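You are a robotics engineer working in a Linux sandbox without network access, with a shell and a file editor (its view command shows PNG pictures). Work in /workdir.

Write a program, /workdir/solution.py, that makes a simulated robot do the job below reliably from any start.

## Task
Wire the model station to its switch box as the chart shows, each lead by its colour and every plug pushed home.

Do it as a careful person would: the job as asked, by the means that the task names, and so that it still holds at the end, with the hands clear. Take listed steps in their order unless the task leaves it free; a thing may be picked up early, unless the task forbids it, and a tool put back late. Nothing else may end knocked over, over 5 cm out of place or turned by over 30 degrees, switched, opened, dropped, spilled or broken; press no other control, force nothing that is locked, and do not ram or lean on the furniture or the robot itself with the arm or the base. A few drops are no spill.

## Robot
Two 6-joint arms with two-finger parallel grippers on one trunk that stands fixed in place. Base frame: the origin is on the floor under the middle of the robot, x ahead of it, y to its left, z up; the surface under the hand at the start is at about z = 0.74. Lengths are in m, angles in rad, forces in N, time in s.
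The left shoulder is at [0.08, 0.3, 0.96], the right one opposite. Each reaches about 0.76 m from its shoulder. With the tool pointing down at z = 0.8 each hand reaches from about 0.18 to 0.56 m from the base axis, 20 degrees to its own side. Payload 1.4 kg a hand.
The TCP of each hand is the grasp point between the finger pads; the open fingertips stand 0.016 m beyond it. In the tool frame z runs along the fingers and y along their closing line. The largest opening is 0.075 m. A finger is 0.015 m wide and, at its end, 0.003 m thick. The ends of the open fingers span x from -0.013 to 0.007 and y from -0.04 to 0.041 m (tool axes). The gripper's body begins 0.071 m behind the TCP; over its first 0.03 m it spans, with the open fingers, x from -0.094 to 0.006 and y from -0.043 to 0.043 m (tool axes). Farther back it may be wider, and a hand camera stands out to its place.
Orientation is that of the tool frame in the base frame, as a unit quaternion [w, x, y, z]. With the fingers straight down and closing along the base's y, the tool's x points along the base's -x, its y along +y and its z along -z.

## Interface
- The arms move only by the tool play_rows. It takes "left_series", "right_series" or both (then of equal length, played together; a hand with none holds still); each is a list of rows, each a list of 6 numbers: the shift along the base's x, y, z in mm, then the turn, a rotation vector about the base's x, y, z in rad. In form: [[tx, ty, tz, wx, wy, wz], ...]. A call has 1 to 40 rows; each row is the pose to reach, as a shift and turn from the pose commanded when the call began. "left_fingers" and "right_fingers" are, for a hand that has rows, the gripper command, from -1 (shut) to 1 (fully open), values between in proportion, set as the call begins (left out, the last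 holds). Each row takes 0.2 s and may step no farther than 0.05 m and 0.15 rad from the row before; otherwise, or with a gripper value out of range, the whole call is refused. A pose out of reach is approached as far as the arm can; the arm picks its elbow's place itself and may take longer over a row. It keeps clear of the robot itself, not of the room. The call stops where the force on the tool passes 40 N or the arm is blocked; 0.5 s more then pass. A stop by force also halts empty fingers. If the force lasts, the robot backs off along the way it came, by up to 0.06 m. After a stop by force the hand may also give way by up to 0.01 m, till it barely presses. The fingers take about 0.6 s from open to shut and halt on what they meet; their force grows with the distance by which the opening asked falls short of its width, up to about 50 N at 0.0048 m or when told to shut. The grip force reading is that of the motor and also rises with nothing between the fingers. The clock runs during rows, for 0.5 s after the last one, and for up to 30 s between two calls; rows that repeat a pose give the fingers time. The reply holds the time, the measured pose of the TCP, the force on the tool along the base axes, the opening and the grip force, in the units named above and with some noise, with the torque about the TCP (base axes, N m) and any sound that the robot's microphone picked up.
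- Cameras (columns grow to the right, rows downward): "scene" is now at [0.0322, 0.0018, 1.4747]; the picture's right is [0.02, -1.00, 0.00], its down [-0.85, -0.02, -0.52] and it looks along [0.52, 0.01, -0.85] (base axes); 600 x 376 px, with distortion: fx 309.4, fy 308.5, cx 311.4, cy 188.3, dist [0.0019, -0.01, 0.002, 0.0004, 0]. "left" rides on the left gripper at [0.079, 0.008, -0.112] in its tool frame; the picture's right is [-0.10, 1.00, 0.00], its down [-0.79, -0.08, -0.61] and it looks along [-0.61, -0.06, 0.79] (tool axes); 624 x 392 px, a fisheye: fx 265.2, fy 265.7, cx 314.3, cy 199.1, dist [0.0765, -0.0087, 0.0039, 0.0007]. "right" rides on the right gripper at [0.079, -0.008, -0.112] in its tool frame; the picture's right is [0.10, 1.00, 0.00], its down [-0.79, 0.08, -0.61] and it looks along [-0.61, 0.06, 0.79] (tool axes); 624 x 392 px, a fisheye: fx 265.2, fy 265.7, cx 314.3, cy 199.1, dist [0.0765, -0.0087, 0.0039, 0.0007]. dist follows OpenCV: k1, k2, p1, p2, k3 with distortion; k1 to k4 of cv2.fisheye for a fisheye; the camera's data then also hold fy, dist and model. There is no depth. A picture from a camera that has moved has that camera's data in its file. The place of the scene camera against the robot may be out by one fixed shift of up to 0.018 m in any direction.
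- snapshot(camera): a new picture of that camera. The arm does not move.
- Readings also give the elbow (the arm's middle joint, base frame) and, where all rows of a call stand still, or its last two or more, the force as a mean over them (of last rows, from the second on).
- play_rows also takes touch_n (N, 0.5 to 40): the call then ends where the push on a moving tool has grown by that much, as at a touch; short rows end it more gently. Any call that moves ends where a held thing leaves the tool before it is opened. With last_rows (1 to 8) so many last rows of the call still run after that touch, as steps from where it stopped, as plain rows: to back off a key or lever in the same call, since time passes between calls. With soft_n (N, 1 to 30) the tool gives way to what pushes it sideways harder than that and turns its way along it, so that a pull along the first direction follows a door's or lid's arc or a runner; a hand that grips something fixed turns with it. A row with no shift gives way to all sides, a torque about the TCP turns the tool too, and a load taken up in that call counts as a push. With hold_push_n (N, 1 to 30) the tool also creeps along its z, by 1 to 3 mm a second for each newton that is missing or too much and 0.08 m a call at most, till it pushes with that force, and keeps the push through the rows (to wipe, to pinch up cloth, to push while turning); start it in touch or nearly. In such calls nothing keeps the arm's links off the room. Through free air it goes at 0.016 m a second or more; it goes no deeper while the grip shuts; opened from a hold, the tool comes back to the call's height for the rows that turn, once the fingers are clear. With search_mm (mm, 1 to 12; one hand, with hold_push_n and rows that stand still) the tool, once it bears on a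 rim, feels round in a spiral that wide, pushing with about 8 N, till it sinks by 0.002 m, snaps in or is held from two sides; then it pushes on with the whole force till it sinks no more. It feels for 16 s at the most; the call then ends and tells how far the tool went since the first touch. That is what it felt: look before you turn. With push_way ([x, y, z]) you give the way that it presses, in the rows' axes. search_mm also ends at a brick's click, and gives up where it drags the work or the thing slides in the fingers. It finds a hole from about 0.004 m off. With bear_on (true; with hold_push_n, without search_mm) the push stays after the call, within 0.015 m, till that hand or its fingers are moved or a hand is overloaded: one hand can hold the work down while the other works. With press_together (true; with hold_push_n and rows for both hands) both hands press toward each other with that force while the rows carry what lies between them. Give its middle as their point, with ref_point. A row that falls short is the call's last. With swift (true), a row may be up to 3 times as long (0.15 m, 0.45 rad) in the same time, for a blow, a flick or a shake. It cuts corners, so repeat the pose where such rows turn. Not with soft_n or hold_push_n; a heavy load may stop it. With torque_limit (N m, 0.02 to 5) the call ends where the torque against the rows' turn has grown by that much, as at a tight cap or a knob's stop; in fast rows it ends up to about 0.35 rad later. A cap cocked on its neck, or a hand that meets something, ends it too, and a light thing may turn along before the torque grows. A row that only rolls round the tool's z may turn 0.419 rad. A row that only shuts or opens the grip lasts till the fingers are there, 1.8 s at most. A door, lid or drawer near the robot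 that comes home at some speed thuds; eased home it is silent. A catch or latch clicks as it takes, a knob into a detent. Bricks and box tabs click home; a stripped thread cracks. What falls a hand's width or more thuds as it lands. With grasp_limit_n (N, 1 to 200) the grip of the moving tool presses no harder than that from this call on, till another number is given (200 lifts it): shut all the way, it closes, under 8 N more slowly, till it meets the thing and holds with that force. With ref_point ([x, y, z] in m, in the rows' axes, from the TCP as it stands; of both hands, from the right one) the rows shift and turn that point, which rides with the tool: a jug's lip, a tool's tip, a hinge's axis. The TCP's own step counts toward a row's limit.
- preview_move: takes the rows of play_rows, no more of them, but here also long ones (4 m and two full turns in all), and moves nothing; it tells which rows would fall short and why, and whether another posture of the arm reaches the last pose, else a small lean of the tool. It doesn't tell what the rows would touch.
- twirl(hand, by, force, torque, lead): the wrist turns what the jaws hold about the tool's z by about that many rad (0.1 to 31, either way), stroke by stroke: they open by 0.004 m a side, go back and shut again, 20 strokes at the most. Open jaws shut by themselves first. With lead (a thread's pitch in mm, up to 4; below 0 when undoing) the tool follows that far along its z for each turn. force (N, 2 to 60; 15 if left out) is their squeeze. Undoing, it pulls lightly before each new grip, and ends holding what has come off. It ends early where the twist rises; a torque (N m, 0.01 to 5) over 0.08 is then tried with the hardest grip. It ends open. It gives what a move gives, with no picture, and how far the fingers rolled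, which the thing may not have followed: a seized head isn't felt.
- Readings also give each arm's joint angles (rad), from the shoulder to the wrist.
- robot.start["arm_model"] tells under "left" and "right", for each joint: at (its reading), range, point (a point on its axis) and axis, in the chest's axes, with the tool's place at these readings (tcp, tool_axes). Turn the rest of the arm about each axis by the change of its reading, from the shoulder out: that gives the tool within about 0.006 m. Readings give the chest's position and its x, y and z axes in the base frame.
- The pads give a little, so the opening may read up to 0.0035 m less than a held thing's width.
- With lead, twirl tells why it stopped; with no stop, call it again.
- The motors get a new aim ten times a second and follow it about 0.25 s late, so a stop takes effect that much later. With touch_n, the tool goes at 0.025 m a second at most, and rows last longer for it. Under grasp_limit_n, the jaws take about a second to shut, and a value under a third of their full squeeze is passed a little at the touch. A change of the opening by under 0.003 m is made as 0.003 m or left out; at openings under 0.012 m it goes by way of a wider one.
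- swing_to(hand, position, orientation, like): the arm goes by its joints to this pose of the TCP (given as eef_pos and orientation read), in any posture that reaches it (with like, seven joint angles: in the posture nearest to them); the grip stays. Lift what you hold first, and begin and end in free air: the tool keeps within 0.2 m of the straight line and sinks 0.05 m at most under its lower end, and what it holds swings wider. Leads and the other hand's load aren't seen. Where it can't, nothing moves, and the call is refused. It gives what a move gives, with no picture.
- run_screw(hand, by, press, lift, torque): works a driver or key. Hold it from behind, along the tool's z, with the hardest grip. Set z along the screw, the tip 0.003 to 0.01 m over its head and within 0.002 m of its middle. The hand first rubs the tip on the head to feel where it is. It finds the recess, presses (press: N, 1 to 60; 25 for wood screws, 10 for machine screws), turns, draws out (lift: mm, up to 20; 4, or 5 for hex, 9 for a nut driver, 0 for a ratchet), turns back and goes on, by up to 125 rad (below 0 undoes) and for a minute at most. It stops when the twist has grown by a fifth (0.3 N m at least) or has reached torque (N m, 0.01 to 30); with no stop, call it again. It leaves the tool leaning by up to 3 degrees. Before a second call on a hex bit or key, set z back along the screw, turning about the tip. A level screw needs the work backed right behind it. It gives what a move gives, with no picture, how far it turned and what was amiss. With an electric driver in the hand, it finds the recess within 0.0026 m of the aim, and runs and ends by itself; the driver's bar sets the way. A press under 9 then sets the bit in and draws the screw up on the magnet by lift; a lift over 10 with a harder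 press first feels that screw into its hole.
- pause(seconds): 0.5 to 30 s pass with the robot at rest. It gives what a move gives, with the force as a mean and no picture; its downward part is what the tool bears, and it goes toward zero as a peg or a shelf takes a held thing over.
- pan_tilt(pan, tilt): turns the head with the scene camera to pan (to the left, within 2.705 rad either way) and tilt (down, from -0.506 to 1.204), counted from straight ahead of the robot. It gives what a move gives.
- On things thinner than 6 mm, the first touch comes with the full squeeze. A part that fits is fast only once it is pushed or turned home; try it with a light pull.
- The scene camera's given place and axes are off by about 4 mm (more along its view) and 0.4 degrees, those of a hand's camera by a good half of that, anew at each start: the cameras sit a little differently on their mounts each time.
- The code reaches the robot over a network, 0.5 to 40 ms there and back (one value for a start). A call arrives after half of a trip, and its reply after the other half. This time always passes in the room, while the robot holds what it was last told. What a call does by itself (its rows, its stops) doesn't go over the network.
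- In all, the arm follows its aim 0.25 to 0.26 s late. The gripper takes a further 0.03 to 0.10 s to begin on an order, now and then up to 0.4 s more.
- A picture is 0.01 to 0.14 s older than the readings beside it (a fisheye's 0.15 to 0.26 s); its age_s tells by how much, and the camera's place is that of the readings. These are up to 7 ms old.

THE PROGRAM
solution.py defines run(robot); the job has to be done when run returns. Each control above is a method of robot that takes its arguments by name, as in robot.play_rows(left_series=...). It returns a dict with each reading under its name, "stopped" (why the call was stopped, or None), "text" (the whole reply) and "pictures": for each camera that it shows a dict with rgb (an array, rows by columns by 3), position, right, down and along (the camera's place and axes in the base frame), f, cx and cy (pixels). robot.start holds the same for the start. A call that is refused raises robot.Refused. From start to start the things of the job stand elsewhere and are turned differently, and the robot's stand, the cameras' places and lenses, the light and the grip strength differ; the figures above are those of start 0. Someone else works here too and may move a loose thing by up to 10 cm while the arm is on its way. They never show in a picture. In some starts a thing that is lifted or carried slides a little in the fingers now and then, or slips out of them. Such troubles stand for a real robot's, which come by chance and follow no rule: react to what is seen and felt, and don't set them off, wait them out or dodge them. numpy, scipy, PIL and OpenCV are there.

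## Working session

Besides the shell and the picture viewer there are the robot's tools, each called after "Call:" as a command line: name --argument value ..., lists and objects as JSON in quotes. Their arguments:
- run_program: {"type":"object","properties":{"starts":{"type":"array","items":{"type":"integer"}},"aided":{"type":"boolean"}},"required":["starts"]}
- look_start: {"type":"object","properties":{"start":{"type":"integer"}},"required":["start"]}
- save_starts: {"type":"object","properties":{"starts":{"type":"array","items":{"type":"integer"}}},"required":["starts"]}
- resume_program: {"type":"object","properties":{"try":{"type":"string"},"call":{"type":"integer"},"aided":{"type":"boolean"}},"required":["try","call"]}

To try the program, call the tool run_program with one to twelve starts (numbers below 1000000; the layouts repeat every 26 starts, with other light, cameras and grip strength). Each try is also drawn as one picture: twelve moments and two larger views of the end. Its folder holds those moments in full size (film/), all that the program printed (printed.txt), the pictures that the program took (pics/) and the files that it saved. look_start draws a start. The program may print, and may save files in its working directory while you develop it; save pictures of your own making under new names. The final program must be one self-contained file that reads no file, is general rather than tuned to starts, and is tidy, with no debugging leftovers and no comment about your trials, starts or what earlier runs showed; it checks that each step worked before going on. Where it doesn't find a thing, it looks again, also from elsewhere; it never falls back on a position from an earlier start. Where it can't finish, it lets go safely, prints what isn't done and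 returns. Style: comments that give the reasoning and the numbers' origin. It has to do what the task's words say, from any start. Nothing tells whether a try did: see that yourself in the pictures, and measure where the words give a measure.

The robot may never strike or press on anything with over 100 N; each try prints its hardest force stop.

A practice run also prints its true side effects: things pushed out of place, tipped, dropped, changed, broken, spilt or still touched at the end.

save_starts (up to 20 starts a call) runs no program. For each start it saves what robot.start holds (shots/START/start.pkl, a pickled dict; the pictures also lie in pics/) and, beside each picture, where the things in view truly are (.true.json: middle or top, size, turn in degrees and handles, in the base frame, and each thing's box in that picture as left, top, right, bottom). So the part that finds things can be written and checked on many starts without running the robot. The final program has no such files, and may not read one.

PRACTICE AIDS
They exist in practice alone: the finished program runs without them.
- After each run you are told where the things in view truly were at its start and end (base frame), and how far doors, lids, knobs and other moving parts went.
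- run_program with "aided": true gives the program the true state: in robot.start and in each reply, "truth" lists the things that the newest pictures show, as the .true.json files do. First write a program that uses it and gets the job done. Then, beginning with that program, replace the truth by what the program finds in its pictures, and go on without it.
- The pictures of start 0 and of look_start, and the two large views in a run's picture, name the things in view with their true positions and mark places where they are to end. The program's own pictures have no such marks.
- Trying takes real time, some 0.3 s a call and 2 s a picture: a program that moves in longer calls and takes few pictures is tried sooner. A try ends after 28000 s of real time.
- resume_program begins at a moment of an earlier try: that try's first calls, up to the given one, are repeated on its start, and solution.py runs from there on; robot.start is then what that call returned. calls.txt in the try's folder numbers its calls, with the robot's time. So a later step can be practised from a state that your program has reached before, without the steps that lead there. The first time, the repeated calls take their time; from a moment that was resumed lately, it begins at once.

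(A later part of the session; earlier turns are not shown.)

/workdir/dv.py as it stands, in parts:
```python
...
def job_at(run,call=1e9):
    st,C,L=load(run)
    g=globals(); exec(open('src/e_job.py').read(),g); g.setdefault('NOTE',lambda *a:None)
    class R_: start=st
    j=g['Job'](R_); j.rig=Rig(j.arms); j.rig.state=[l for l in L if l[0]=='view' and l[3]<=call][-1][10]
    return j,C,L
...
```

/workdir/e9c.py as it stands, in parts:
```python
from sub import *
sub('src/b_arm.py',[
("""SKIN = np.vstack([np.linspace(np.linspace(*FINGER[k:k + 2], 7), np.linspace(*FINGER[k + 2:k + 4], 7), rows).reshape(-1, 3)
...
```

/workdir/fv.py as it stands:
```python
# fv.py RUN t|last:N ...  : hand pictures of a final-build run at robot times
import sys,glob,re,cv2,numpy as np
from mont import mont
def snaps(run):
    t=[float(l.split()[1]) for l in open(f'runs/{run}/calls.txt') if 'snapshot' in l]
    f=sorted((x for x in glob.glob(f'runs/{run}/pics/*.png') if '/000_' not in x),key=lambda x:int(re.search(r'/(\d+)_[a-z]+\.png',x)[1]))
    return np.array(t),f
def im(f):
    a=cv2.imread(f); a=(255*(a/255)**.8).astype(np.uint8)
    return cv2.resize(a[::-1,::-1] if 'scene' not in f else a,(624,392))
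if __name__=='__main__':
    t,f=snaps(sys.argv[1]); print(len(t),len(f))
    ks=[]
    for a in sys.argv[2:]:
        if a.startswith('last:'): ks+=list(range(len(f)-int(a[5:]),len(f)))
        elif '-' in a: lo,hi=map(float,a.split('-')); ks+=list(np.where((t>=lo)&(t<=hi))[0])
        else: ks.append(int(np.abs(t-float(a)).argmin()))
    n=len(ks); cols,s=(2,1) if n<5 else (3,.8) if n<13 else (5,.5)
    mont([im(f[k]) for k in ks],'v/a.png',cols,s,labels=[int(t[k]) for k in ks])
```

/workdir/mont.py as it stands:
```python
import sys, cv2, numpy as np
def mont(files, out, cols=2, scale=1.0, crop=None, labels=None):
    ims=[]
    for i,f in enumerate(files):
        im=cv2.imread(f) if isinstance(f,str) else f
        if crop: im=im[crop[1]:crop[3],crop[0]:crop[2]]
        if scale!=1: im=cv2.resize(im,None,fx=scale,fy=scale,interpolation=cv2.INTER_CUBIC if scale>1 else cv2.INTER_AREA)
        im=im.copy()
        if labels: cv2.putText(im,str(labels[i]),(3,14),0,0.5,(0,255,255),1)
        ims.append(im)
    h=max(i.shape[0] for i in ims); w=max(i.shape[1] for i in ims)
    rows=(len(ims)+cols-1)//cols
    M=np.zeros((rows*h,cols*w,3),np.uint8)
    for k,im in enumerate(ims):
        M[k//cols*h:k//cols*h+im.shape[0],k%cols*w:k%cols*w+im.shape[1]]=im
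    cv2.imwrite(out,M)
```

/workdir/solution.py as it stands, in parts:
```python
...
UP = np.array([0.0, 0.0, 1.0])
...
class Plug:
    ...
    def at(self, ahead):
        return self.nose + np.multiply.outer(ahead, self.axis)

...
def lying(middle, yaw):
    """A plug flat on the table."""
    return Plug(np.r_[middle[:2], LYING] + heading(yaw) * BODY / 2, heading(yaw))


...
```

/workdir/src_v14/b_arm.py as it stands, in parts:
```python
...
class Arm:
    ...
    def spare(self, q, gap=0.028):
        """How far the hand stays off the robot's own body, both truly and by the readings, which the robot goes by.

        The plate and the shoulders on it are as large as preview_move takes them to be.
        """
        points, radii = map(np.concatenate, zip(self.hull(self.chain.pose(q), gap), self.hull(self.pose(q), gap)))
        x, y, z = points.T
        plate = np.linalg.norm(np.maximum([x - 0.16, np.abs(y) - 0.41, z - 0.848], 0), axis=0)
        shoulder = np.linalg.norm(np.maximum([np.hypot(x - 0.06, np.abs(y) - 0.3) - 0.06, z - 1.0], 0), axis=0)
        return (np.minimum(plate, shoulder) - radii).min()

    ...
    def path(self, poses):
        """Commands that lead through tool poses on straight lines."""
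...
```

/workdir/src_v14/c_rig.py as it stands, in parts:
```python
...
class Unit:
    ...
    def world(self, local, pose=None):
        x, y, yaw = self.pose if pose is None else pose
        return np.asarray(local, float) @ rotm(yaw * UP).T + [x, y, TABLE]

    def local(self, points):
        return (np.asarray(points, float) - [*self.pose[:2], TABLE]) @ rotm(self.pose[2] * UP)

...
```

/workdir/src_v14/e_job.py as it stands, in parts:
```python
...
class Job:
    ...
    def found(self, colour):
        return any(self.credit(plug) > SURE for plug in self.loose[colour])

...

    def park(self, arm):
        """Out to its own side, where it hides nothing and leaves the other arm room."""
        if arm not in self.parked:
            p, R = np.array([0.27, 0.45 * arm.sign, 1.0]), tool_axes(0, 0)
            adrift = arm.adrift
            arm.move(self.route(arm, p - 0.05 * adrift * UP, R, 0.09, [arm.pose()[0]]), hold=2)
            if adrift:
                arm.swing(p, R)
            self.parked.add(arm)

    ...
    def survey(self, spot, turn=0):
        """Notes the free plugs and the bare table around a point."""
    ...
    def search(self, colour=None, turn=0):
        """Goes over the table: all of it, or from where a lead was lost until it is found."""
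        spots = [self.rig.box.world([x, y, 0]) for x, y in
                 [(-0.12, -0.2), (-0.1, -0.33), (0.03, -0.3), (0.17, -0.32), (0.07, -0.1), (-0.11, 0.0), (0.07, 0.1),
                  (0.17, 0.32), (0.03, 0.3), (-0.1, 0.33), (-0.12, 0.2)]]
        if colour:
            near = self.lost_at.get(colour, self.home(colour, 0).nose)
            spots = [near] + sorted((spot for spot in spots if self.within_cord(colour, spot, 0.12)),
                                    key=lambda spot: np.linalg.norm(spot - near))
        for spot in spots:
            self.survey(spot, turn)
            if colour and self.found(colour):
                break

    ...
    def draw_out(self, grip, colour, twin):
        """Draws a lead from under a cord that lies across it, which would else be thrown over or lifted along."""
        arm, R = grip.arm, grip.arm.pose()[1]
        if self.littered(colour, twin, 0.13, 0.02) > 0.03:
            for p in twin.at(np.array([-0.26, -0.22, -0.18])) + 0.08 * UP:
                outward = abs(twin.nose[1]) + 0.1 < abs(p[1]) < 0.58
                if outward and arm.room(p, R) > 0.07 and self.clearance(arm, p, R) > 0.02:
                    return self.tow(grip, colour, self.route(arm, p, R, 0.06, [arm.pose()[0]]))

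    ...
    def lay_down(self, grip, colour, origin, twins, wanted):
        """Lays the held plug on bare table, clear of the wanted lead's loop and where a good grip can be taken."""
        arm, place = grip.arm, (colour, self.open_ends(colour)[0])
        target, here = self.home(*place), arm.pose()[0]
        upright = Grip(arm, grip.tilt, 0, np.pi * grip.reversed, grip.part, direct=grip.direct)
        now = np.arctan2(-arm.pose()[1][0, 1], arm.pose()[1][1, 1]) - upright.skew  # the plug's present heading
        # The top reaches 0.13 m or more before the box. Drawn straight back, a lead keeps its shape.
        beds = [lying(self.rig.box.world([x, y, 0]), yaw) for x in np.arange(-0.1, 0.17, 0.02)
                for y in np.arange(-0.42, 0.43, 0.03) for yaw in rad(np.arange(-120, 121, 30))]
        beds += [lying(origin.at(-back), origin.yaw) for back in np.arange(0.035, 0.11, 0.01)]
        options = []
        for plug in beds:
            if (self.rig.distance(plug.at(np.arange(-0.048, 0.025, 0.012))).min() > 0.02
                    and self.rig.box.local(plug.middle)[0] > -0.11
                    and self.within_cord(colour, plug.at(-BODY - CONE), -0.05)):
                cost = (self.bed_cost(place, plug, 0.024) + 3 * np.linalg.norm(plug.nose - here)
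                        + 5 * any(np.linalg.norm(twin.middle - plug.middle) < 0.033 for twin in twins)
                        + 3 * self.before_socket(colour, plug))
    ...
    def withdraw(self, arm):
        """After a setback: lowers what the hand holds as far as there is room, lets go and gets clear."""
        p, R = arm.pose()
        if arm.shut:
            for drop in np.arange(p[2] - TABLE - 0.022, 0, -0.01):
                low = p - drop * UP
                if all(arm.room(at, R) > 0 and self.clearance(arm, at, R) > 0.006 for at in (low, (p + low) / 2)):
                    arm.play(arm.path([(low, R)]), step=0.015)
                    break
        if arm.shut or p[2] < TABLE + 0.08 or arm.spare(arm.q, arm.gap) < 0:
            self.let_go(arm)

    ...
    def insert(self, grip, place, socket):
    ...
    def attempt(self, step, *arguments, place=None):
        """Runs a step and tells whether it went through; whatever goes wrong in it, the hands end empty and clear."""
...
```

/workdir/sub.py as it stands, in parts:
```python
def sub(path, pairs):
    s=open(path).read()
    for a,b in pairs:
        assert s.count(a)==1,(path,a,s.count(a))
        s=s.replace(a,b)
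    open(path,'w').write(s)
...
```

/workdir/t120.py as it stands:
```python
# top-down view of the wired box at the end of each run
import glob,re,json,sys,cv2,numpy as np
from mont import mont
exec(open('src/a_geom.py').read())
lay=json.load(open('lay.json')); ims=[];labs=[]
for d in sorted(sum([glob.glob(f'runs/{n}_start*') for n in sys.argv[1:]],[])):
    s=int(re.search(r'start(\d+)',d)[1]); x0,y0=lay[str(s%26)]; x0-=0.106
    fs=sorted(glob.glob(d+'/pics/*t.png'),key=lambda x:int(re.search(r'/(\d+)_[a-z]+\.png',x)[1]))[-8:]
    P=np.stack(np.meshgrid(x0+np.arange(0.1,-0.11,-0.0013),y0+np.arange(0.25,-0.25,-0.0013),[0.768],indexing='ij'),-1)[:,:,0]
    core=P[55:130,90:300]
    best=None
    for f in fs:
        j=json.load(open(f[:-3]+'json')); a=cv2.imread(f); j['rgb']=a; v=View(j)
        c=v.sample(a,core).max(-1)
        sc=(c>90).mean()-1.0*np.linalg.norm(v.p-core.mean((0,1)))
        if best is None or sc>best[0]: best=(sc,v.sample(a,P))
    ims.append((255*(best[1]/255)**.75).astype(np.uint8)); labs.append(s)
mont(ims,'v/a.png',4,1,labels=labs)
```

View /workdir/v/a.png

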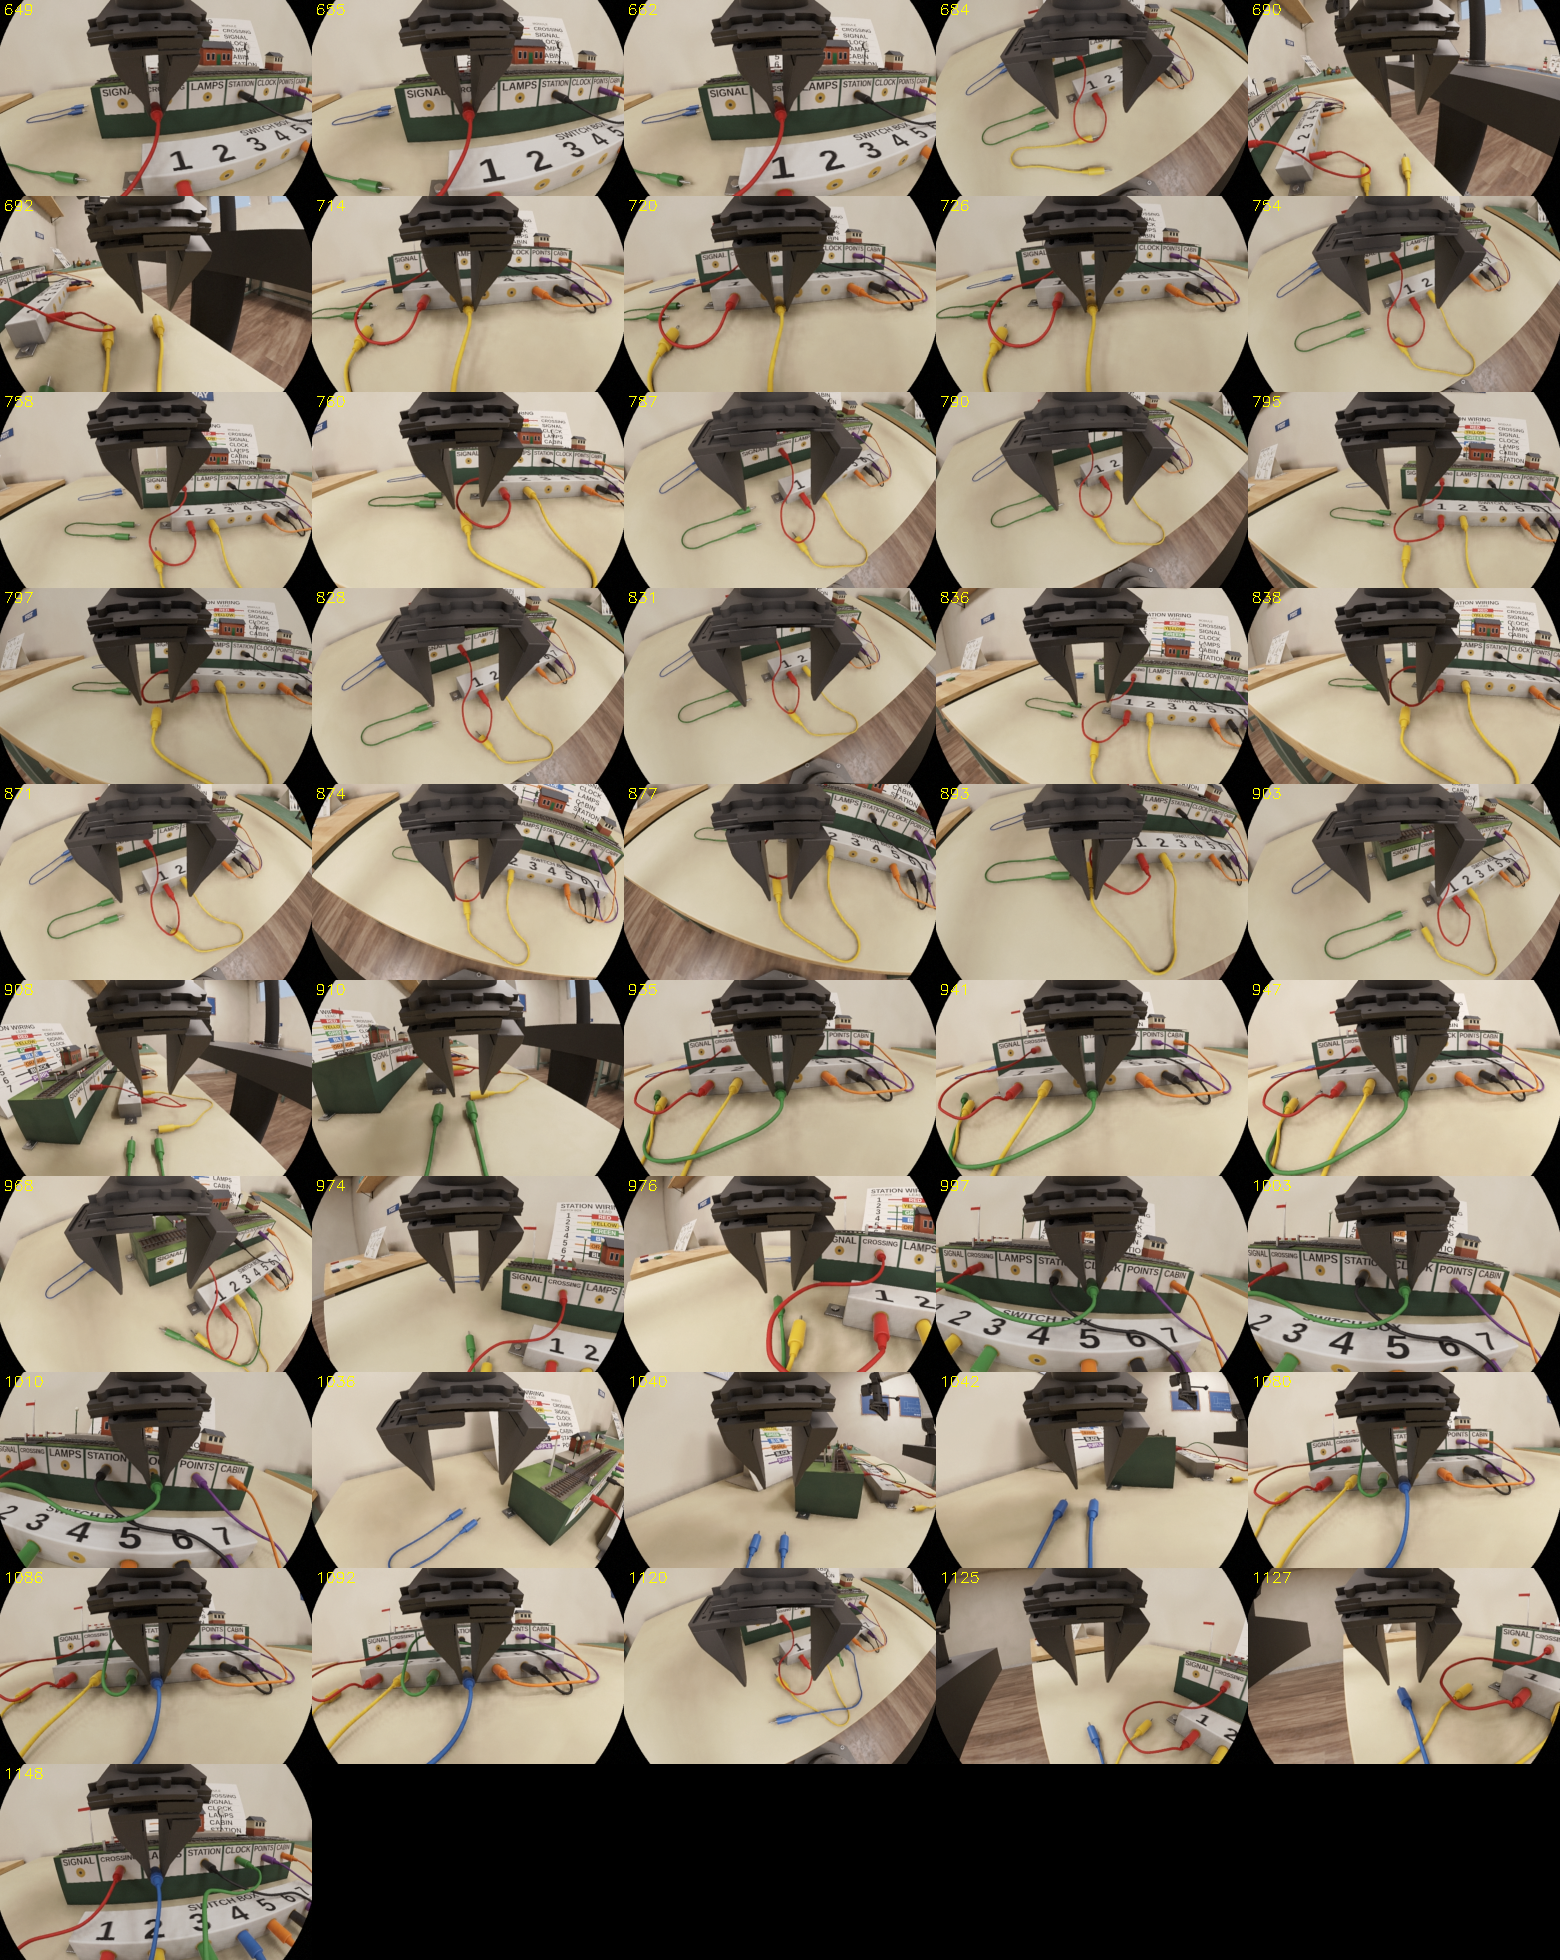

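```bash
cd /workdir && cat > /tmp/ed.py <<'EOF'
import sys; sys.path.insert(0,'/workdir')
from sub import sub
sub('src/b_arm.py',[("np.abs(y) - 0.41, z - 0.848","np.abs(y) - 0.425, z - 0.848")])
sub('src/e_job.py',[
('''    def park(self, arm):
''','''    def over_table(self, point):
        """The nearest point from which a plug cannot fall off: the edges lie 0.18 m before the box and 0.7 m aside."""
        return self.rig.box.world(np.clip(self.rig.box.local(point), [-0.13, -0.65, -1], [1, 0.65, 1]))

    def park(self, arm):
'''),
('''            self.survey(spot, turn)
            if colour and self.found(colour):''','''            self.attempt(self.survey, spot, turn)
            if colour and self.found(colour):'''),
("for p in twin.at(np.array([-0.26, -0.22, -0.18])) + 0.08 * UP:","for p in self.over_table(twin.at(np.array([-0.26, -0.22, -0.18])) + 0.08 * UP):"),
("        # The top reaches 0.13 m or more before the box. Drawn straight back, a lead keeps its shape.\n",""),
("        beds += [lying(origin.at(-back), origin.yaw)","        # Drawn straight back, a lead keeps its shape.\n        beds += [lying(origin.at(-back), origin.yaw)"),
("                low = p - drop * UP\n","                low = self.over_table(p) - drop * UP\n"),
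])
EOF
python /tmp/ed.py; grep -n "def world" -A6 src/c_rig.py; grep -n "def local" -A4 src/c_rig.py; python final.py; awk 'length>120' solution.py; diff final_v14.py solution.py
```

```text
15:    def world(self, local, pose=None):
16-        x, y, yaw = self.pose if pose is None else pose
17-        return np.asarray(local, float) @ rotm(yaw * UP).T + [x, y, TABLE]
18-
19-    def local(self, points):
20-        return (np.asarray(points, float) - [*self.pose[:2], TABLE]) @ rotm(self.pose[2] * UP)
21-
19:    def local(self, points):
20-        return (np.asarray(points, float) - [*self.pose[:2], TABLE]) @ rotm(self.pose[2] * UP)
21-
22-    def socket(self, k):
23-        """Socket k, counted from the left and from 0."""
unused last in play
unused p0 in play
unused p in fingers
unused R in fingers
unused points in fingers
unused pixels in slide
unused local in distance
unused reach in track
unused station in learn
unused box in learn
unused contrast in plug_score
unused shows in plug_score
unused pin in press
unused extra in choose_grip
unused turn in hoist
unused R in let_go
unused ways in let_go
unused view in inspect
never used: []
2094 solution.py
1967:        print(f"{describe(place)}: {setback}" if place else setback)
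2090:        print("Not done: " + "; ".join(missing) if missing else "All plugs are home.")
275c275
<         plate = np.linalg.norm(np.maximum([x - 0.16, np.abs(y) - 0.41, z - 0.848], 0), axis=0)
---
>         plate = np.linalg.norm(np.maximum([x - 0.16, np.abs(y) - 0.425, z - 0.848], 0), axis=0)
1237a1238,1241
>     def over_table(self, point):
>         """The nearest point from which a plug cannot fall off: the edges lie 0.18 m before the box and 0.7 m aside."""
>         return self.rig.box.world(np.clip(self.rig.box.local(point), [-0.13, -0.65, -1], [1, 0.65, 1]))
> 
1439c1443
<             self.survey(spot, turn)
---
>             self.attempt(self.survey, spot, turn)
1650c1654
<             for p in twin.at(np.array([-0.26, -0.22, -0.18])) + 0.08 * UP:
---
>             for p in self.over_table(twin.at(np.array([-0.26, -0.22, -0.18])) + 0.08 * UP):
1727d1730
<         # The top reaches 0.13 m or more before the box. Drawn straight back, a lead keeps its shape.
1729a1733
>         # Drawn straight back, a lead keeps its shape.
1765c1769
<                 low = p - drop * UP
---
>                 low = self.over_table(p) - drop * UP
```

```bash
cd /workdir && python - <<'EOF'
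from sub import sub
sub('src/e_job.py',[('''"""The nearest point from which a plug cannot fall off: the edges lie 0.18 m before the box and 0.7 m aside."""''','''"""The nearest point from which a plug cannot fall off: the edges lie 0.18 m before the box and 0.68 m aside."""'''),("[-0.13, -0.65, -1], [1, 0.65, 1]","[-0.13, -0.63, -1], [1, 0.63, 1]")])
EOF
python final.py | tail -3; awk 'length>120' solution.py; cp solution.py final_v15.py; rm -rf src_v15; cp -r src src_v15
```

```text
2094 solution.py
1967:        print(f"{describe(place)}: {setback}" if place else setback)
2090:        print("Not done: " + "; ".join(missing) if missing else "All plugs are home.")
```

Call:
run_program --starts '[223,227,229,230,231,232,233,234,235,236,237,238]'

```text
start 223: the program ran to its end; ended at 1256 s after 966 calls; force stops 0; side effects: none; picture: runs/045_start223/film.png
truly, at the start (base frame, m): red lead middle [0.265, 0.202, 0.743]; red plug middle [0.239, 0.113, 0.746], turned 170.0 degrees; red plug middle [0.279, 0.111, 0.746], turned 2.0 degrees; yellow lead middle [0.277, 0.267, 0.744]; yellow plug middle [0.314, 0.183, 0.746], turned 37.0 degrees; yellow plug middle [0.347, 0.207, 0.746], turned 37.0 degrees; green lead middle [0.393, 0.275, 0.743]; green plug middle [0.404, 0.184, 0.746], turned -168.0 degrees; green plug middle [0.442, 0.197, 0.746], turned -167.0 degrees; blue lead middle [0.466, 0.356, 0.743]; blue plug middle [0.503, 0.272, 0.746], turned 40.0 degrees; blue plug middle [0.535, 0.295, 0.746], turned 65.0 degrees; orange lead middle [0.229, -0.328, 0.743]; orange plug middle [0.251, -0.239, 0.746], turned -21.0 degrees; orange plug middle [0.287, -0.257, 0.746], turned -17.0 degrees; black lead middle [0.348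, -0.454, 0.743]
truly, at the end (base frame, m): red lead middle [0.347, 0.107, 0.767]; red plug middle [0.359, 0.076, 0.758], turned -93.0 degrees; red plug middle [0.464, 0.074, 0.798], turned 92.0 degrees; yellow lead middle [0.351, 0.105, 0.775]; yellow plug middle [0.464, 0.136, 0.798], turned 93.0 degrees; yellow plug middle [0.359, 0.034, 0.758], turned 91.0 degrees; green lead middle [0.375, -0.027, 0.777]; green plug middle [0.359, -0.008, 0.758], turned 151.0 degrees; green plug middle [0.464, -0.112, 0.798], turned -51.0 degrees; blue lead middle [0.342, 0.011, 0.766]; blue plug middle [0.359, -0.05, 0.758], turned -107.0 degrees; blue plug middle [0.464, 0.012, 0.798], turned 89.0 degrees; orange lead middle [0.344, -0.181, 0.768]; orange plug middle [0.464, -0.236, 0.798], turned -90.0 degrees; orange plug middle [0.359, -0.092, 0.758], turned -89.0 degrees; black lead middle [0.363, -0.125, 0.77]
All plugs are home.

start 227: the program ran to its end; ended at 1377 s after 955 calls; force stops 0; side effects: none; picture: runs/045_start227/film.png
truly, at the start (base frame, m): red lead middle [0.243, 0.25, 0.743]; red plug middle [0.195, 0.171, 0.746], turned 155.0 degrees; red plug middle [0.233, 0.158, 0.746], turned -13.0 degrees; yellow lead middle [0.36, 0.377, 0.743]; yellow plug middle [0.306, 0.302, 0.746], turned -10.0 degrees; yellow plug middle [0.343, 0.286, 0.746], turned 166.0 degrees; green lead middle [0.335, 0.287, 0.743]; green plug middle [0.286, 0.21, 0.746], turned 148.0 degrees; green plug middle [0.323, 0.196, 0.746], turned 103.0 degrees; blue lead middle [0.448, 0.36, 0.743]; blue plug middle [0.441, 0.268, 0.746], turned 12.0 degrees; blue plug middle [0.48, 0.273, 0.746], turned 36.0 degrees; orange lead middle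 [0.26, -0.505, 0.743]; orange plug middle [0.236, -0.416, 0.746], turned 10.0 degrees; orange plug middle [0.276, -0.414, 0.746], turned 10.0 degrees; black lead middle [0.362, -0.427, 0.743]
truly, at the end (base frame, m): red lead middle [0.302, 0.113, 0.774]; red plug middle [0.309, 0.076, 0.758], turned -90.0 degrees; red plug middle [0.414, 0.074, 0.798], turned 91.0 degrees; yellow lead middle [0.294, 0.115, 0.763]; yellow plug middle [0.309, 0.034, 0.758], turned 93.0 degrees; yellow plug middle [0.414, 0.136, 0.798], turned 90.0 degrees; green lead middle [0.298, -0.061, 0.774]; green plug middle [0.414, -0.112, 0.798], turned 89.0 degrees; green plug middle [0.309, -0.008, 0.758], turned 92.0 degrees; blue lead middle [0.288, 0.002, 0.779]; blue plug middle [0.414, 0.012, 0.798], turned 91.0 degrees; blue plug middle [0.309, -0.05, 0.758], turned -92.0 degrees; orange lead middle [0.299, -0.166, 0.778]; orange plug middle [0.414, -0.236, 0.798], turned 90.0 degrees; orange plug middle [0.309, -0.092, 0.758], turned -78.0 degrees; black lead middle [0.316, -0.127, 0.773]
All plugs are home.

start 229: the program ran to its end; ended at 1563 s after 1171 calls; force stops 0; side effects: none; picture: runs/045_start229/film.png
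truly, at the start (base frame, m): red lead middle [0.43, 0.482, 0.743]; red plug middle [0.369, 0.412, 0.746], turned 148.0 degrees; red plug middle [0.404, 0.393, 0.746], turned 152.0 degrees; yellow lead middle [0.489, 0.489, 0.743]; yellow plug middle [0.461, 0.402, 0.746], turned -15.0 degrees; yellow plug middle [0.5, 0.396, 0.746], turned 17.0 degrees; green lead middle [0.456, 0.396, 0.743]; green plug middle [0.42, 0.311, 0.746], turned 11.0 degrees; green plug middle [0.459, 0.304, 0.746], turned 158.0 degrees; blue lead middle [0.624, 0.515, 0.743]; blue plug middle [0.65, 0.426, 0.746], turned 33.0 degrees; blue plug middle [0.685, 0.446, 0.746], turned 57.0 degrees; orange lead middle [0.419, -0.193, 0.743]; orange plug middle [0.399, -0.104, 0.746], turned 10.0 degrees; orange plug middle [0.439, -0.103, 0.746], turned 5.0 degrees; black lead middle [0.49, -0.259, 0.743]
truly, at the end (base frame, m): red lead middle [0.45, 0.258, 0.764]; red plug middle [0.564, 0.224, 0.798], turned 87.0 degrees; red plug middle [0.459, 0.226, 0.758], turned -90.0 degrees; yellow lead middle [0.446, 0.263, 0.794]; yellow plug middle [0.459, 0.184, 0.758], turned 92.0 degrees; yellow plug middle [0.564, 0.286, 0.798], turned 92.0 degrees; green lead middle [0.453, 0.081, 0.772]; green plug middle [0.459, 0.142, 0.758], turned -90.0 degrees; green plug middle [0.564, 0.038, 0.798], turned 92.0 degrees; blue lead middle [0.44, 0.159, 0.769]; blue plug middle [0.459, 0.1, 0.758], turned 91.0 degrees; blue plug middle [0.564, 0.162, 0.798], turned 84.0 degrees; orange lead middle [0.445, -0.034, 0.766]; orange plug middle [0.459, 0.058, 0.758], turned -84.0 degrees; orange plug middle [0.564, -0.086, 0.798], turned 93.0 degrees; black lead middle [0.464, 0.026, 0.771]
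green plug in switch box socket 3: the pin does not find the hole
All plugs are home.

start 230: the program ran to its end; ended at 1106 s after 830 calls; force stops 0; side effects: none; picture: runs/045_start230/film.png
truly, at the start (base frame, m): red lead middle [0.367, 0.447, 0.743]; red plug middle [0.32, 0.368, 0.746], turned 157.0 degrees; red plug middle [0.358, 0.355, 0.746], turned 123.0 degrees; yellow lead middle [0.399, 0.366, 0.743]; yellow plug middle [0.394, 0.272, 0.746], turned 20.0 degrees; yellow plug middle [0.432, 0.284, 0.746], turned -177.0 degrees; green lead middle [0.534, 0.41, 0.743]; green plug middle [0.479, 0.336, 0.746], turned 149.0 degrees; green plug middle [0.516, 0.32, 0.746], turned 150.0 degrees; blue lead middle [0.656, 0.38, 0.743]; blue plug middle [0.662, 0.288, 0.746], turned 20.0 degrees; blue plug middle [0.7, 0.299, 0.746], turned 44.0 degrees; orange lead middle [0.293, -0.337, 0.743]; orange plug middle [0.333, -0.255, 0.746], turned -31.0 degrees; orange plug middle [0.365, -0.28, 0.746], turned -31.0 degrees; black lead middle [0.43, -0.329, 0.743]
truly, at the end (base frame, m): red lead middle [0.404, 0.162, 0.764]; red plug middle [0.409, 0.126, 0.758], turned -93.0 degrees; red plug middle [0.514, 0.124, 0.798], turned 99.0 degrees; yellow lead middle [0.395, 0.165, 0.761]; yellow plug middle [0.409, 0.084, 0.758], turned 98.0 degrees; yellow plug middle [0.514, 0.186, 0.798], turned 92.0 degrees; green lead middle [0.426, 0.023, 0.778]; green plug middle [0.409, 0.042, 0.758], turned -92.0 degrees; green plug middle [0.514, -0.062, 0.798], turned 84.0 degrees; blue lead middle [0.391, 0.059, 0.764]; blue plug middle [0.409, 0.0, 0.758], turned 90.0 degrees; blue plug middle [0.514, 0.062, 0.798],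 turned -99.0 degrees; orange lead middle [0.395, -0.135, 0.766]; orange plug middle [0.409, -0.042, 0.758], turned -89.0 degrees; orange plug middle [0.514, -0.186, 0.798], turned 81.0 degrees; black lead middle [0.412, -0.073, 0.77]
All plugs are home.

start 231: the program ran to its end; ended at 1316 s after 958 calls; force stops 0; side effects: none; picture: runs/045_start231/film.png
truly, at the start (base frame, m): red lead middle [0.337, 0.284, 0.743]; red plug middle [0.303, 0.198, 0.746], turned 165.0 degrees; red plug middle [0.343, 0.192, 0.746], turned -3.0 degrees; yellow lead middle [0.462, 0.314, 0.743]; yellow plug middle [0.433, 0.226, 0.746], turned -2.0 degrees; yellow plug middle [0.473, 0.222, 0.746], turned 158.0 degrees; green lead middle [0.51, 0.386, 0.743]; green plug middle [0.492, 0.296, 0.746], turned 174.0 degrees; green plug middle [0.532, 0.297, 0.746], turned 174.0 degrees; blue lead middle [0.66, 0.429, 0.743]; blue plug middle [0.63, 0.342, 0.746], turned -3.0 degrees; blue plug middle [0.669, 0.337, 0.746], turned 22.0 degrees; orange lead middle [0.372, -0.322, 0.743]; orange plug middle [0.343, -0.235, 0.746], turned 14.0 degrees; orange plug middle [0.383, -0.23, 0.746], turned 14.0 degrees; black lead middle [0.523, -0.46, 0.743]
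truly, at the end (base frame, m): red lead middle [0.395, 0.155, 0.77]; red plug middle [0.409, 0.126, 0.758], turned 93.0 degrees; red plug middle [0.514, 0.124, 0.798], turned -93.0 degrees; yellow lead middle [0.389, 0.157, 0.769]; yellow plug middle [0.409, 0.084, 0.758], turned -108.0 degrees; yellow plug middle [0.514, 0.186, 0.798], turned 108.0 degrees; green lead middle [0.427, 0.024, 0.777]; green plug middle [0.409, 0.042, 0.758], turned -98.0 degrees; green plug middle [0.514, -0.062, 0.798], turned 98.0 degrees; blue lead middle [0.391, 0.058, 0.764]; blue plug middle [0.409, 0.0, 0.758], turned 90.0 degrees; blue plug middle [0.514, 0.062, 0.798], turned -89.0 degrees; orange lead middle [0.395, -0.135, 0.766]; orange plug middle [0.409, -0.042, 0.758], turned -89.0 degrees; orange plug middle [0.514, -0.186, 0.798], turned 90.0 degrees; black lead middle [0.416, -0.076, 0.771]
purple plug in switch box socket 7: the fingers do not hold the plug by its body (0.0 m)
purple plug in switch box socket 7: the plug is not where it was
All plugs are home.

start 232: the program ran to its end; ended at 1223 s after 917 calls; force stops 0; side effects: none; picture: runs/045_start232/film.png
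truly, at the start (base frame, m): red lead middle [0.362, 0.264, 0.743]; red plug middle [0.329, 0.178, 0.746], turned 166.0 degrees; red plug middle [0.369, 0.172, 0.746], turned -2.0 degrees; yellow lead middle [0.412, 0.421, 0.743]; yellow plug middle [0.395, 0.33, 0.746], turned 6.0 degrees; yellow plug middle [0.435, 0.332, 0.746], turned 164.0 degrees; green lead middle [0.496, 0.347, 0.743]; green plug middle [0.48, 0.256, 0.746], turned 176.0 degrees; green plug middle [0.52, 0.258, 0.746], turned 176.0 degrees; blue lead middle [0.687, 0.375, 0.743]; blue plug middle [0.643, 0.294, 0.746], turned -12.0 degrees; blue plug middle [0.682, 0.283, 0.746], turned 12.0 degrees; orange lead middle [0.337, -0.292, 0.743]; orange plug middle [0.337, -0.2, 0.746], turned -4.0 degrees; orange plug middle [0.376, -0.208, 0.746], turned -4.0 degrees; black lead middle [0.505, -0.322, 0.743]
truly, at the end (base frame, m): red lead middle [0.396, 0.156, 0.77]; red plug middle [0.409, 0.126, 0.758], turned 91.0 degrees; red plug middle [0.514, 0.124, 0.798], turned 108.0 degrees; yellow lead middle [0.389, 0.156, 0.77]; yellow plug middle [0.409, 0.084, 0.758], turned 92.0 degrees; yellow plug middle [0.514, 0.186, 0.798], turned 92.0 degrees; green lead middle [0.426, 0.024, 0.777]; green plug middle [0.409, 0.042, 0.758], turned -109.0 degrees; green plug middle [0.514, -0.062, 0.798], turned -75.0 degrees; blue lead middle [0.39, 0.058, 0.764]; blue plug middle [0.409, 0.0, 0.758], turned 90.0 degrees; blue plug middle [0.514, 0.062, 0.798], turned -89.0 degrees; orange lead middle [0.395, -0.135, 0.765]; orange plug middle [0.409, -0.042, 0.758], turned 88.0 degrees; orange plug middle [0.514, -0.186, 0.798], turned 93.0 degrees; black lead middle [0.416, -0.076, 0.771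]
All plugs are home.

start 233: the program ran to its end; ended at 1420 s after 1091 calls; force stops 1, the hardest at 40 N; side effects: none; picture: runs/045_start233/film.png
truly, at the start (base frame, m): red lead middle [0.296, 0.239, 0.743]; red plug middle [0.288, 0.15, 0.746], turned 177.0 degrees; red plug middle [0.328, 0.15, 0.746], turned 79.0 degrees; yellow lead middle [0.336, 0.312, 0.743]; yellow plug middle [0.289, 0.232, 0.746], turned -17.0 degrees; yellow plug middle [0.327, 0.22, 0.746], turned 9.0 degrees; green lead middle [0.431, 0.307, 0.743]; green plug middle [0.436, 0.215, 0.746], turned -171.0 degrees; green plug middle [0.474, 0.226, 0.746], turned -171.0 degrees; blue lead middle [0.65, 0.269, 0.743]; blue plug middle [0.625, 0.181, 0.746], turned 1.0 degrees; blue plug middle [0.665, 0.178, 0.746], turned 25.0 degrees; orange lead middle [0.323, -0.306, 0.744]; orange plug middle [0.292, -0.233, 0.746], turned 32.0 degrees; orange plug middle [0.327, -0.212, 0.746], turned 35.0 degrees; black lead middle [0.32, -0.425, 0.743]
truly, at the end (base frame, m): red lead middle [0.353, 0.108, 0.764]; red plug middle [0.359, 0.076, 0.758], turned -95.0 degrees; red plug middle [0.464, 0.074, 0.798], turned 91.0 degrees; yellow lead middle [0.343, 0.112, 0.763]; yellow plug middle [0.359, 0.034, 0.758], turned 105.0 degrees; yellow plug middle [0.464, 0.136, 0.798], turned 102.0 degrees; green lead middle [0.375, -0.027, 0.777]; green plug middle [0.359, -0.008, 0.758], turned -140.0 degrees; green plug middle [0.464, -0.112, 0.798], turned 91.0 degrees; blue lead middle [0.342, 0.012, 0.766]; blue plug middle [0.359, -0.05, 0.758], turned -90.0 degrees; blue plug middle [0.464, 0.012, 0.798], turned 88.0 degrees; orange lead middle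 [0.345, -0.182, 0.77]; orange plug middle [0.464, -0.236, 0.798], turned -90.0 degrees; orange plug middle [0.359, -0.092, 0.758], turned -89.0 degrees; black lead middle [0.361, -0.123, 0.77]
All plugs are home.

start 234: the program ran to its end; ended at 1147 s after 864 calls; force stops 0; side effects: none; picture: runs/045_start234/film.png
truly, at the start (base frame, m): red lead middle [0.363, 0.259, 0.746]; red plug middle [0.353, 0.167, 0.746], turned 11.0 degrees; red plug middle [0.392, 0.174, 0.746], turned 11.0 degrees; yellow lead middle [0.341, 0.337, 0.743]; yellow plug middle [0.376, 0.252, 0.746], turned 36.0 degrees; yellow plug middle [0.408, 0.274, 0.746], turned -153.0 degrees; green lead middle [0.514, 0.352, 0.743]; green plug middle [0.474, 0.268, 0.746], turned 160.0 degrees; green plug middle [0.513, 0.26, 0.746], turned 161.0 degrees; blue lead middle [0.614, 0.391, 0.743]; blue plug middle [0.585, 0.304, 0.746], turned -2.0 degrees; blue plug middle [0.625, 0.3, 0.746], turned 23.0 degrees; orange lead middle [0.29, -0.355, 0.743]; orange plug middle [0.29, -0.263, 0.746], turned 161.0 degrees; orange plug middle [0.329, -0.272, 0.746], turned -8.0 degrees; black lead middle [0.309, -0.266, 0.745]
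truly, at the end (base frame, m): red lead middle [0.399, 0.159, 0.764]; red plug middle [0.409, 0.126, 0.758], turned 90.0 degrees; red plug middle [0.514, 0.124, 0.798], turned 91.0 degrees; yellow lead middle [0.389, 0.159, 0.77]; yellow plug middle [0.409, 0.084, 0.758], turned 92.0 degrees; yellow plug middle [0.514, 0.186, 0.798], turned 92.0 degrees; green lead middle [0.425, 0.022, 0.777]; green plug middle [0.409, 0.042, 0.758], turned -96.0 degrees; green plug middle [0.514, -0.062, 0.798], turned 89.0 degrees; blue lead middle [0.39, 0.058, 0.765]; blue plug middle [0.409, 0.0, 0.758], turned 90.0 degrees; blue plug middle [0.514, 0.062, 0.798], turned -87.0 degrees; orange lead middle [0.395, -0.135, 0.766]; orange plug middle [0.409, -0.042, 0.758], turned 89.0 degrees; orange plug middle [0.514, -0.186, 0.798], turned 95.0 degrees; black lead middle [0.412, -0.075, 0.77]
All plugs are home.

start 235: the program ran to its end; ended at 1169 s after 903 calls; force stops 1, the hardest at 40 N; side effects: none; picture: runs/045_start235/film.png
truly, at the start (base frame, m): red lead middle [0.259, 0.331, 0.742]; red plug middle [0.289, 0.244, 0.746], turned -149.0 degrees; red plug middle [0.323, 0.265, 0.746], turned -149.0 degrees; yellow lead middle [0.411, 0.31, 0.743]; yellow plug middle [0.411, 0.218, 0.746], turned 17.0 degrees; yellow plug middle [0.45, 0.226, 0.746], turned 174.0 degrees; green lead middle [0.474, 0.424, 0.743]; green plug middle [0.481, 0.333, 0.746], turned -170.0 degrees; green plug middle [0.519, 0.344, 0.746], turned -170.0 degrees; blue lead middle [0.637, 0.368, 0.743]; blue plug middle [0.572, 0.302, 0.746], turned -28.0 degrees; blue plug middle [0.606, 0.281, 0.746], turned -4.0 degrees; orange lead middle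 [0.329, -0.447, 0.743]; orange plug middle [0.346, -0.357, 0.746], turned -15.0 degrees; orange plug middle [0.383, -0.373, 0.746], turned -14.0 degrees; black lead middle [0.351, -0.337, 0.743]
truly, at the end (base frame, m): red lead middle [0.405, 0.162, 0.764]; red plug middle [0.409, 0.126, 0.758], turned -92.0 degrees; red plug middle [0.514, 0.124, 0.798], turned 94.0 degrees; yellow lead middle [0.393, 0.162, 0.761]; yellow plug middle [0.409, 0.084, 0.758], turned 92.0 degrees; yellow plug middle [0.514, 0.186, 0.798], turned 95.0 degrees; green lead middle [0.426, 0.023, 0.778]; green plug middle [0.409, 0.042, 0.758], turned -95.0 degrees; green plug middle [0.514, -0.062, 0.798], turned 91.0 degrees; blue lead middle [0.39, 0.059, 0.765]; blue plug middle [0.409, 0.0, 0.758], turned -92.0 degrees; blue plug middle [0.514, 0.062, 0.798], turned -94.0 degrees; orange lead middle [0.394, -0.134, 0.773]; orange plug middle [0.409, -0.042, 0.758], turned 92.0 degrees; orange plug middle [0.514, -0.186, 0.798], turned -87.0 degrees; black lead middle [0.411, -0.073, 0.769]
All plugs are home.

start 236: the program ran to its end; ended at 1259 s after 953 calls; force stops 2, the hardest at 40 N; side effects: none; picture: runs/045_start236/film.png
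truly, at the start (base frame, m): red lead middle [0.337, 0.412, 0.743]; red plug middle [0.302, 0.327, 0.746], turned 164.0 degrees; red plug middle [0.342, 0.32, 0.746], turned -4.0 degrees; yellow lead middle [0.438, 0.495, 0.743]; yellow plug middle [0.39, 0.417, 0.746], turned -14.0 degrees; yellow plug middle [0.427, 0.404, 0.746], turned 149.0 degrees; green lead middle [0.458, 0.414, 0.743]; green plug middle [0.421, 0.328, 0.746], turned 171.0 degrees; green plug middle [0.46, 0.325, 0.746], turned 171.0 degrees; blue plug middle [0.605, 0.4, 0.746], turned 10.0 degrees; orange lead middle [0.408, -0.193, 0.743]; orange plug middle [0.366, -0.111, 0.746], turned 22.0 degrees; orange plug middle [0.405, -0.101, 0.746], turned 24.0 degrees; black lead middle [0.473, -0.207, 0.743]; black plug middle [0.478, -0.115, 0.746], turned 160.0 degrees; black plug middle [0.516, -0.126, 0.746], turned -11.0 degrees
truly, at the end (base frame, m): red lead middle [0.405, 0.262, 0.764]; red plug middle [0.409, 0.226, 0.758], turned 91.0 degrees; red plug middle [0.514, 0.224, 0.798], turned 91.0 degrees; yellow lead middle [0.393, 0.261, 0.761]; yellow plug middle [0.409, 0.184, 0.758], turned 91.0 degrees; yellow plug middle [0.514, 0.286, 0.798], turned 91.0 degrees; green lead middle [0.4, 0.074, 0.777]; green plug middle [0.409, 0.142, 0.758], turned 94.0 degrees; green plug middle [0.514, 0.038, 0.798], turned 99.0 degrees; blue lead middle [0.391, 0.158, 0.764]; blue plug middle [0.409, 0.1, 0.758], turned 88.0 degrees; blue plug middle [0.514, 0.162, 0.798], turned -86.0 degrees; orange lead middle [0.395, -0.035, 0.765]; orange plug middle [0.409, 0.058, 0.758], turned 86.0 degrees; orange plug middle [0.514, -0.086, 0.798], turned 89.0 degrees; black lead middle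 [0.416, 0.023, 0.774]
All plugs are home.

start 237: the program ran to its end; ended at 1441 s after 1083 calls; force stops 0; side effects: none; picture: runs/045_start237/film.png
truly, at the start (base frame, m): red lead middle [0.272, 0.216, 0.743]; red plug middle [0.29, 0.125, 0.746], turned -162.0 degrees; red plug middle [0.326, 0.141, 0.746], turned 30.0 degrees; yellow lead middle [0.309, 0.374, 0.743]; yellow plug middle [0.331, 0.284, 0.746], turned 30.0 degrees; yellow plug middle [0.366, 0.301, 0.746], turned -173.0 degrees; green lead middle [0.423, 0.266, 0.743]; green plug middle [0.414, 0.175, 0.746], turned 180.0 degrees; green plug middle [0.453, 0.179, 0.746], turned -180.0 degrees; blue lead middle [0.567, 0.356, 0.743]; blue plug middle [0.574, 0.264, 0.746], turned 20.0 degrees; blue plug middle [0.612, 0.275, 0.746], turned 45.0 degrees; orange lead middle [0.295, -0.363, 0.743]; orange plug middle [0.271, -0.275, 0.746], turned 4.0 degrees; orange plug middle [0.311, -0.272, 0.746], turned 2.0 degrees; black lead middle [0.333, -0.365, 0.743]
truly, at the end (base frame, m): red lead middle [0.346, 0.105, 0.767]; red plug middle [0.359, 0.076, 0.758], turned -98.0 degrees; red plug middle [0.464, 0.074, 0.798], turned -121.0 degrees; yellow lead middle [0.339, 0.108, 0.768]; yellow plug middle [0.359, 0.034, 0.758], turned 146.0 degrees; yellow plug middle [0.464, 0.136, 0.798], turned 93.0 degrees; green lead middle [0.375, -0.027, 0.776]; green plug middle [0.359, -0.008, 0.758], turned -98.0 degrees; green plug middle [0.464, -0.112, 0.798], turned 95.0 degrees; blue lead middle [0.341, 0.01, 0.765]; blue plug middle [0.359, -0.05, 0.758], turned -92.0 degrees; blue plug middle [0.464, 0.012, 0.798], turned 119.0 degrees; orange lead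 middle [0.354, -0.157, 0.773]; orange plug middle [0.464, -0.236, 0.798], turned 81.0 degrees; orange plug middle [0.359, -0.092, 0.758], turned 90.0 degrees; black lead middle [0.393, -0.135, 0.79]
black plug in station socket STATION: the fingers do not hold the plug by its body (0.0232 m)
All plugs are home.

start 238: the program ran to its end; ended at 1082 s after 819 calls; force stops 0; side effects: none; picture: runs/045_start238/film.png
truly, at the start (base frame, m): red lead middle [0.398, 0.241, 0.743]; red plug middle [0.345, 0.166, 0.746], turned 150.0 degrees; red plug middle [0.381, 0.15, 0.746], turned -15.0 degrees; yellow lead middle [0.319, 0.346, 0.743]; yellow plug middle [0.339, 0.255, 0.746], turned 29.0 degrees; yellow plug middle [0.373, 0.272, 0.746], turned -162.0 degrees; green lead middle [0.48, 0.35, 0.743]; green plug middle [0.476, 0.258, 0.746], turned -177.0 degrees; green plug middle [0.515, 0.265, 0.746], turned -176.0 degrees; blue lead middle [0.578, 0.38, 0.743]; blue plug middle [0.589, 0.289, 0.746], turned 23.0 degrees; blue plug middle [0.626, 0.302, 0.746], turned 47.0 degrees; orange lead middle [0.328, -0.325, 0.743]; orange plug middle [0.309, -0.235, 0.746], turned 7.0 degrees; orange plug middle [0.349, -0.235, 0.746], turned 7.0 degrees; black lead middle [0.435, -0.339, 0.743]
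truly, at the end (base frame, m): red lead middle [0.397, 0.157, 0.771]; red plug middle [0.409, 0.126, 0.758], turned -92.0 degrees; red plug middle [0.514, 0.124, 0.798], turned 94.0 degrees; yellow lead middle [0.388, 0.156, 0.772]; yellow plug middle [0.409, 0.084, 0.758], turned 117.0 degrees; yellow plug middle [0.514, 0.186, 0.798], turned 92.0 degrees; green lead middle [0.426, 0.024, 0.777]; green plug middle [0.409, 0.042, 0.758], turned 91.0 degrees; green plug middle [0.514, -0.062, 0.798], turned -91.0 degrees; blue lead middle [0.392, 0.061, 0.765]; blue plug middle [0.409, 0.0, 0.758], turned 90.0 degrees; blue plug middle [0.514, 0.062, 0.798], turned 81.0 degrees; orange lead middle [0.395, -0.135, 0.767]; orange plug middle [0.409, -0.042, 0.758], turned 86.0 degrees; orange plug middle [0.514, -0.186, 0.798], turned -92.0 degrees; black lead middle [0.414, -0.075, 0.77]
All plugs are home.
```

```bash
cd /workdir; python t120.py 045; cp v/a.png v/b.png; python fv.py 045_start237 last:4
```

```text
155 155
```

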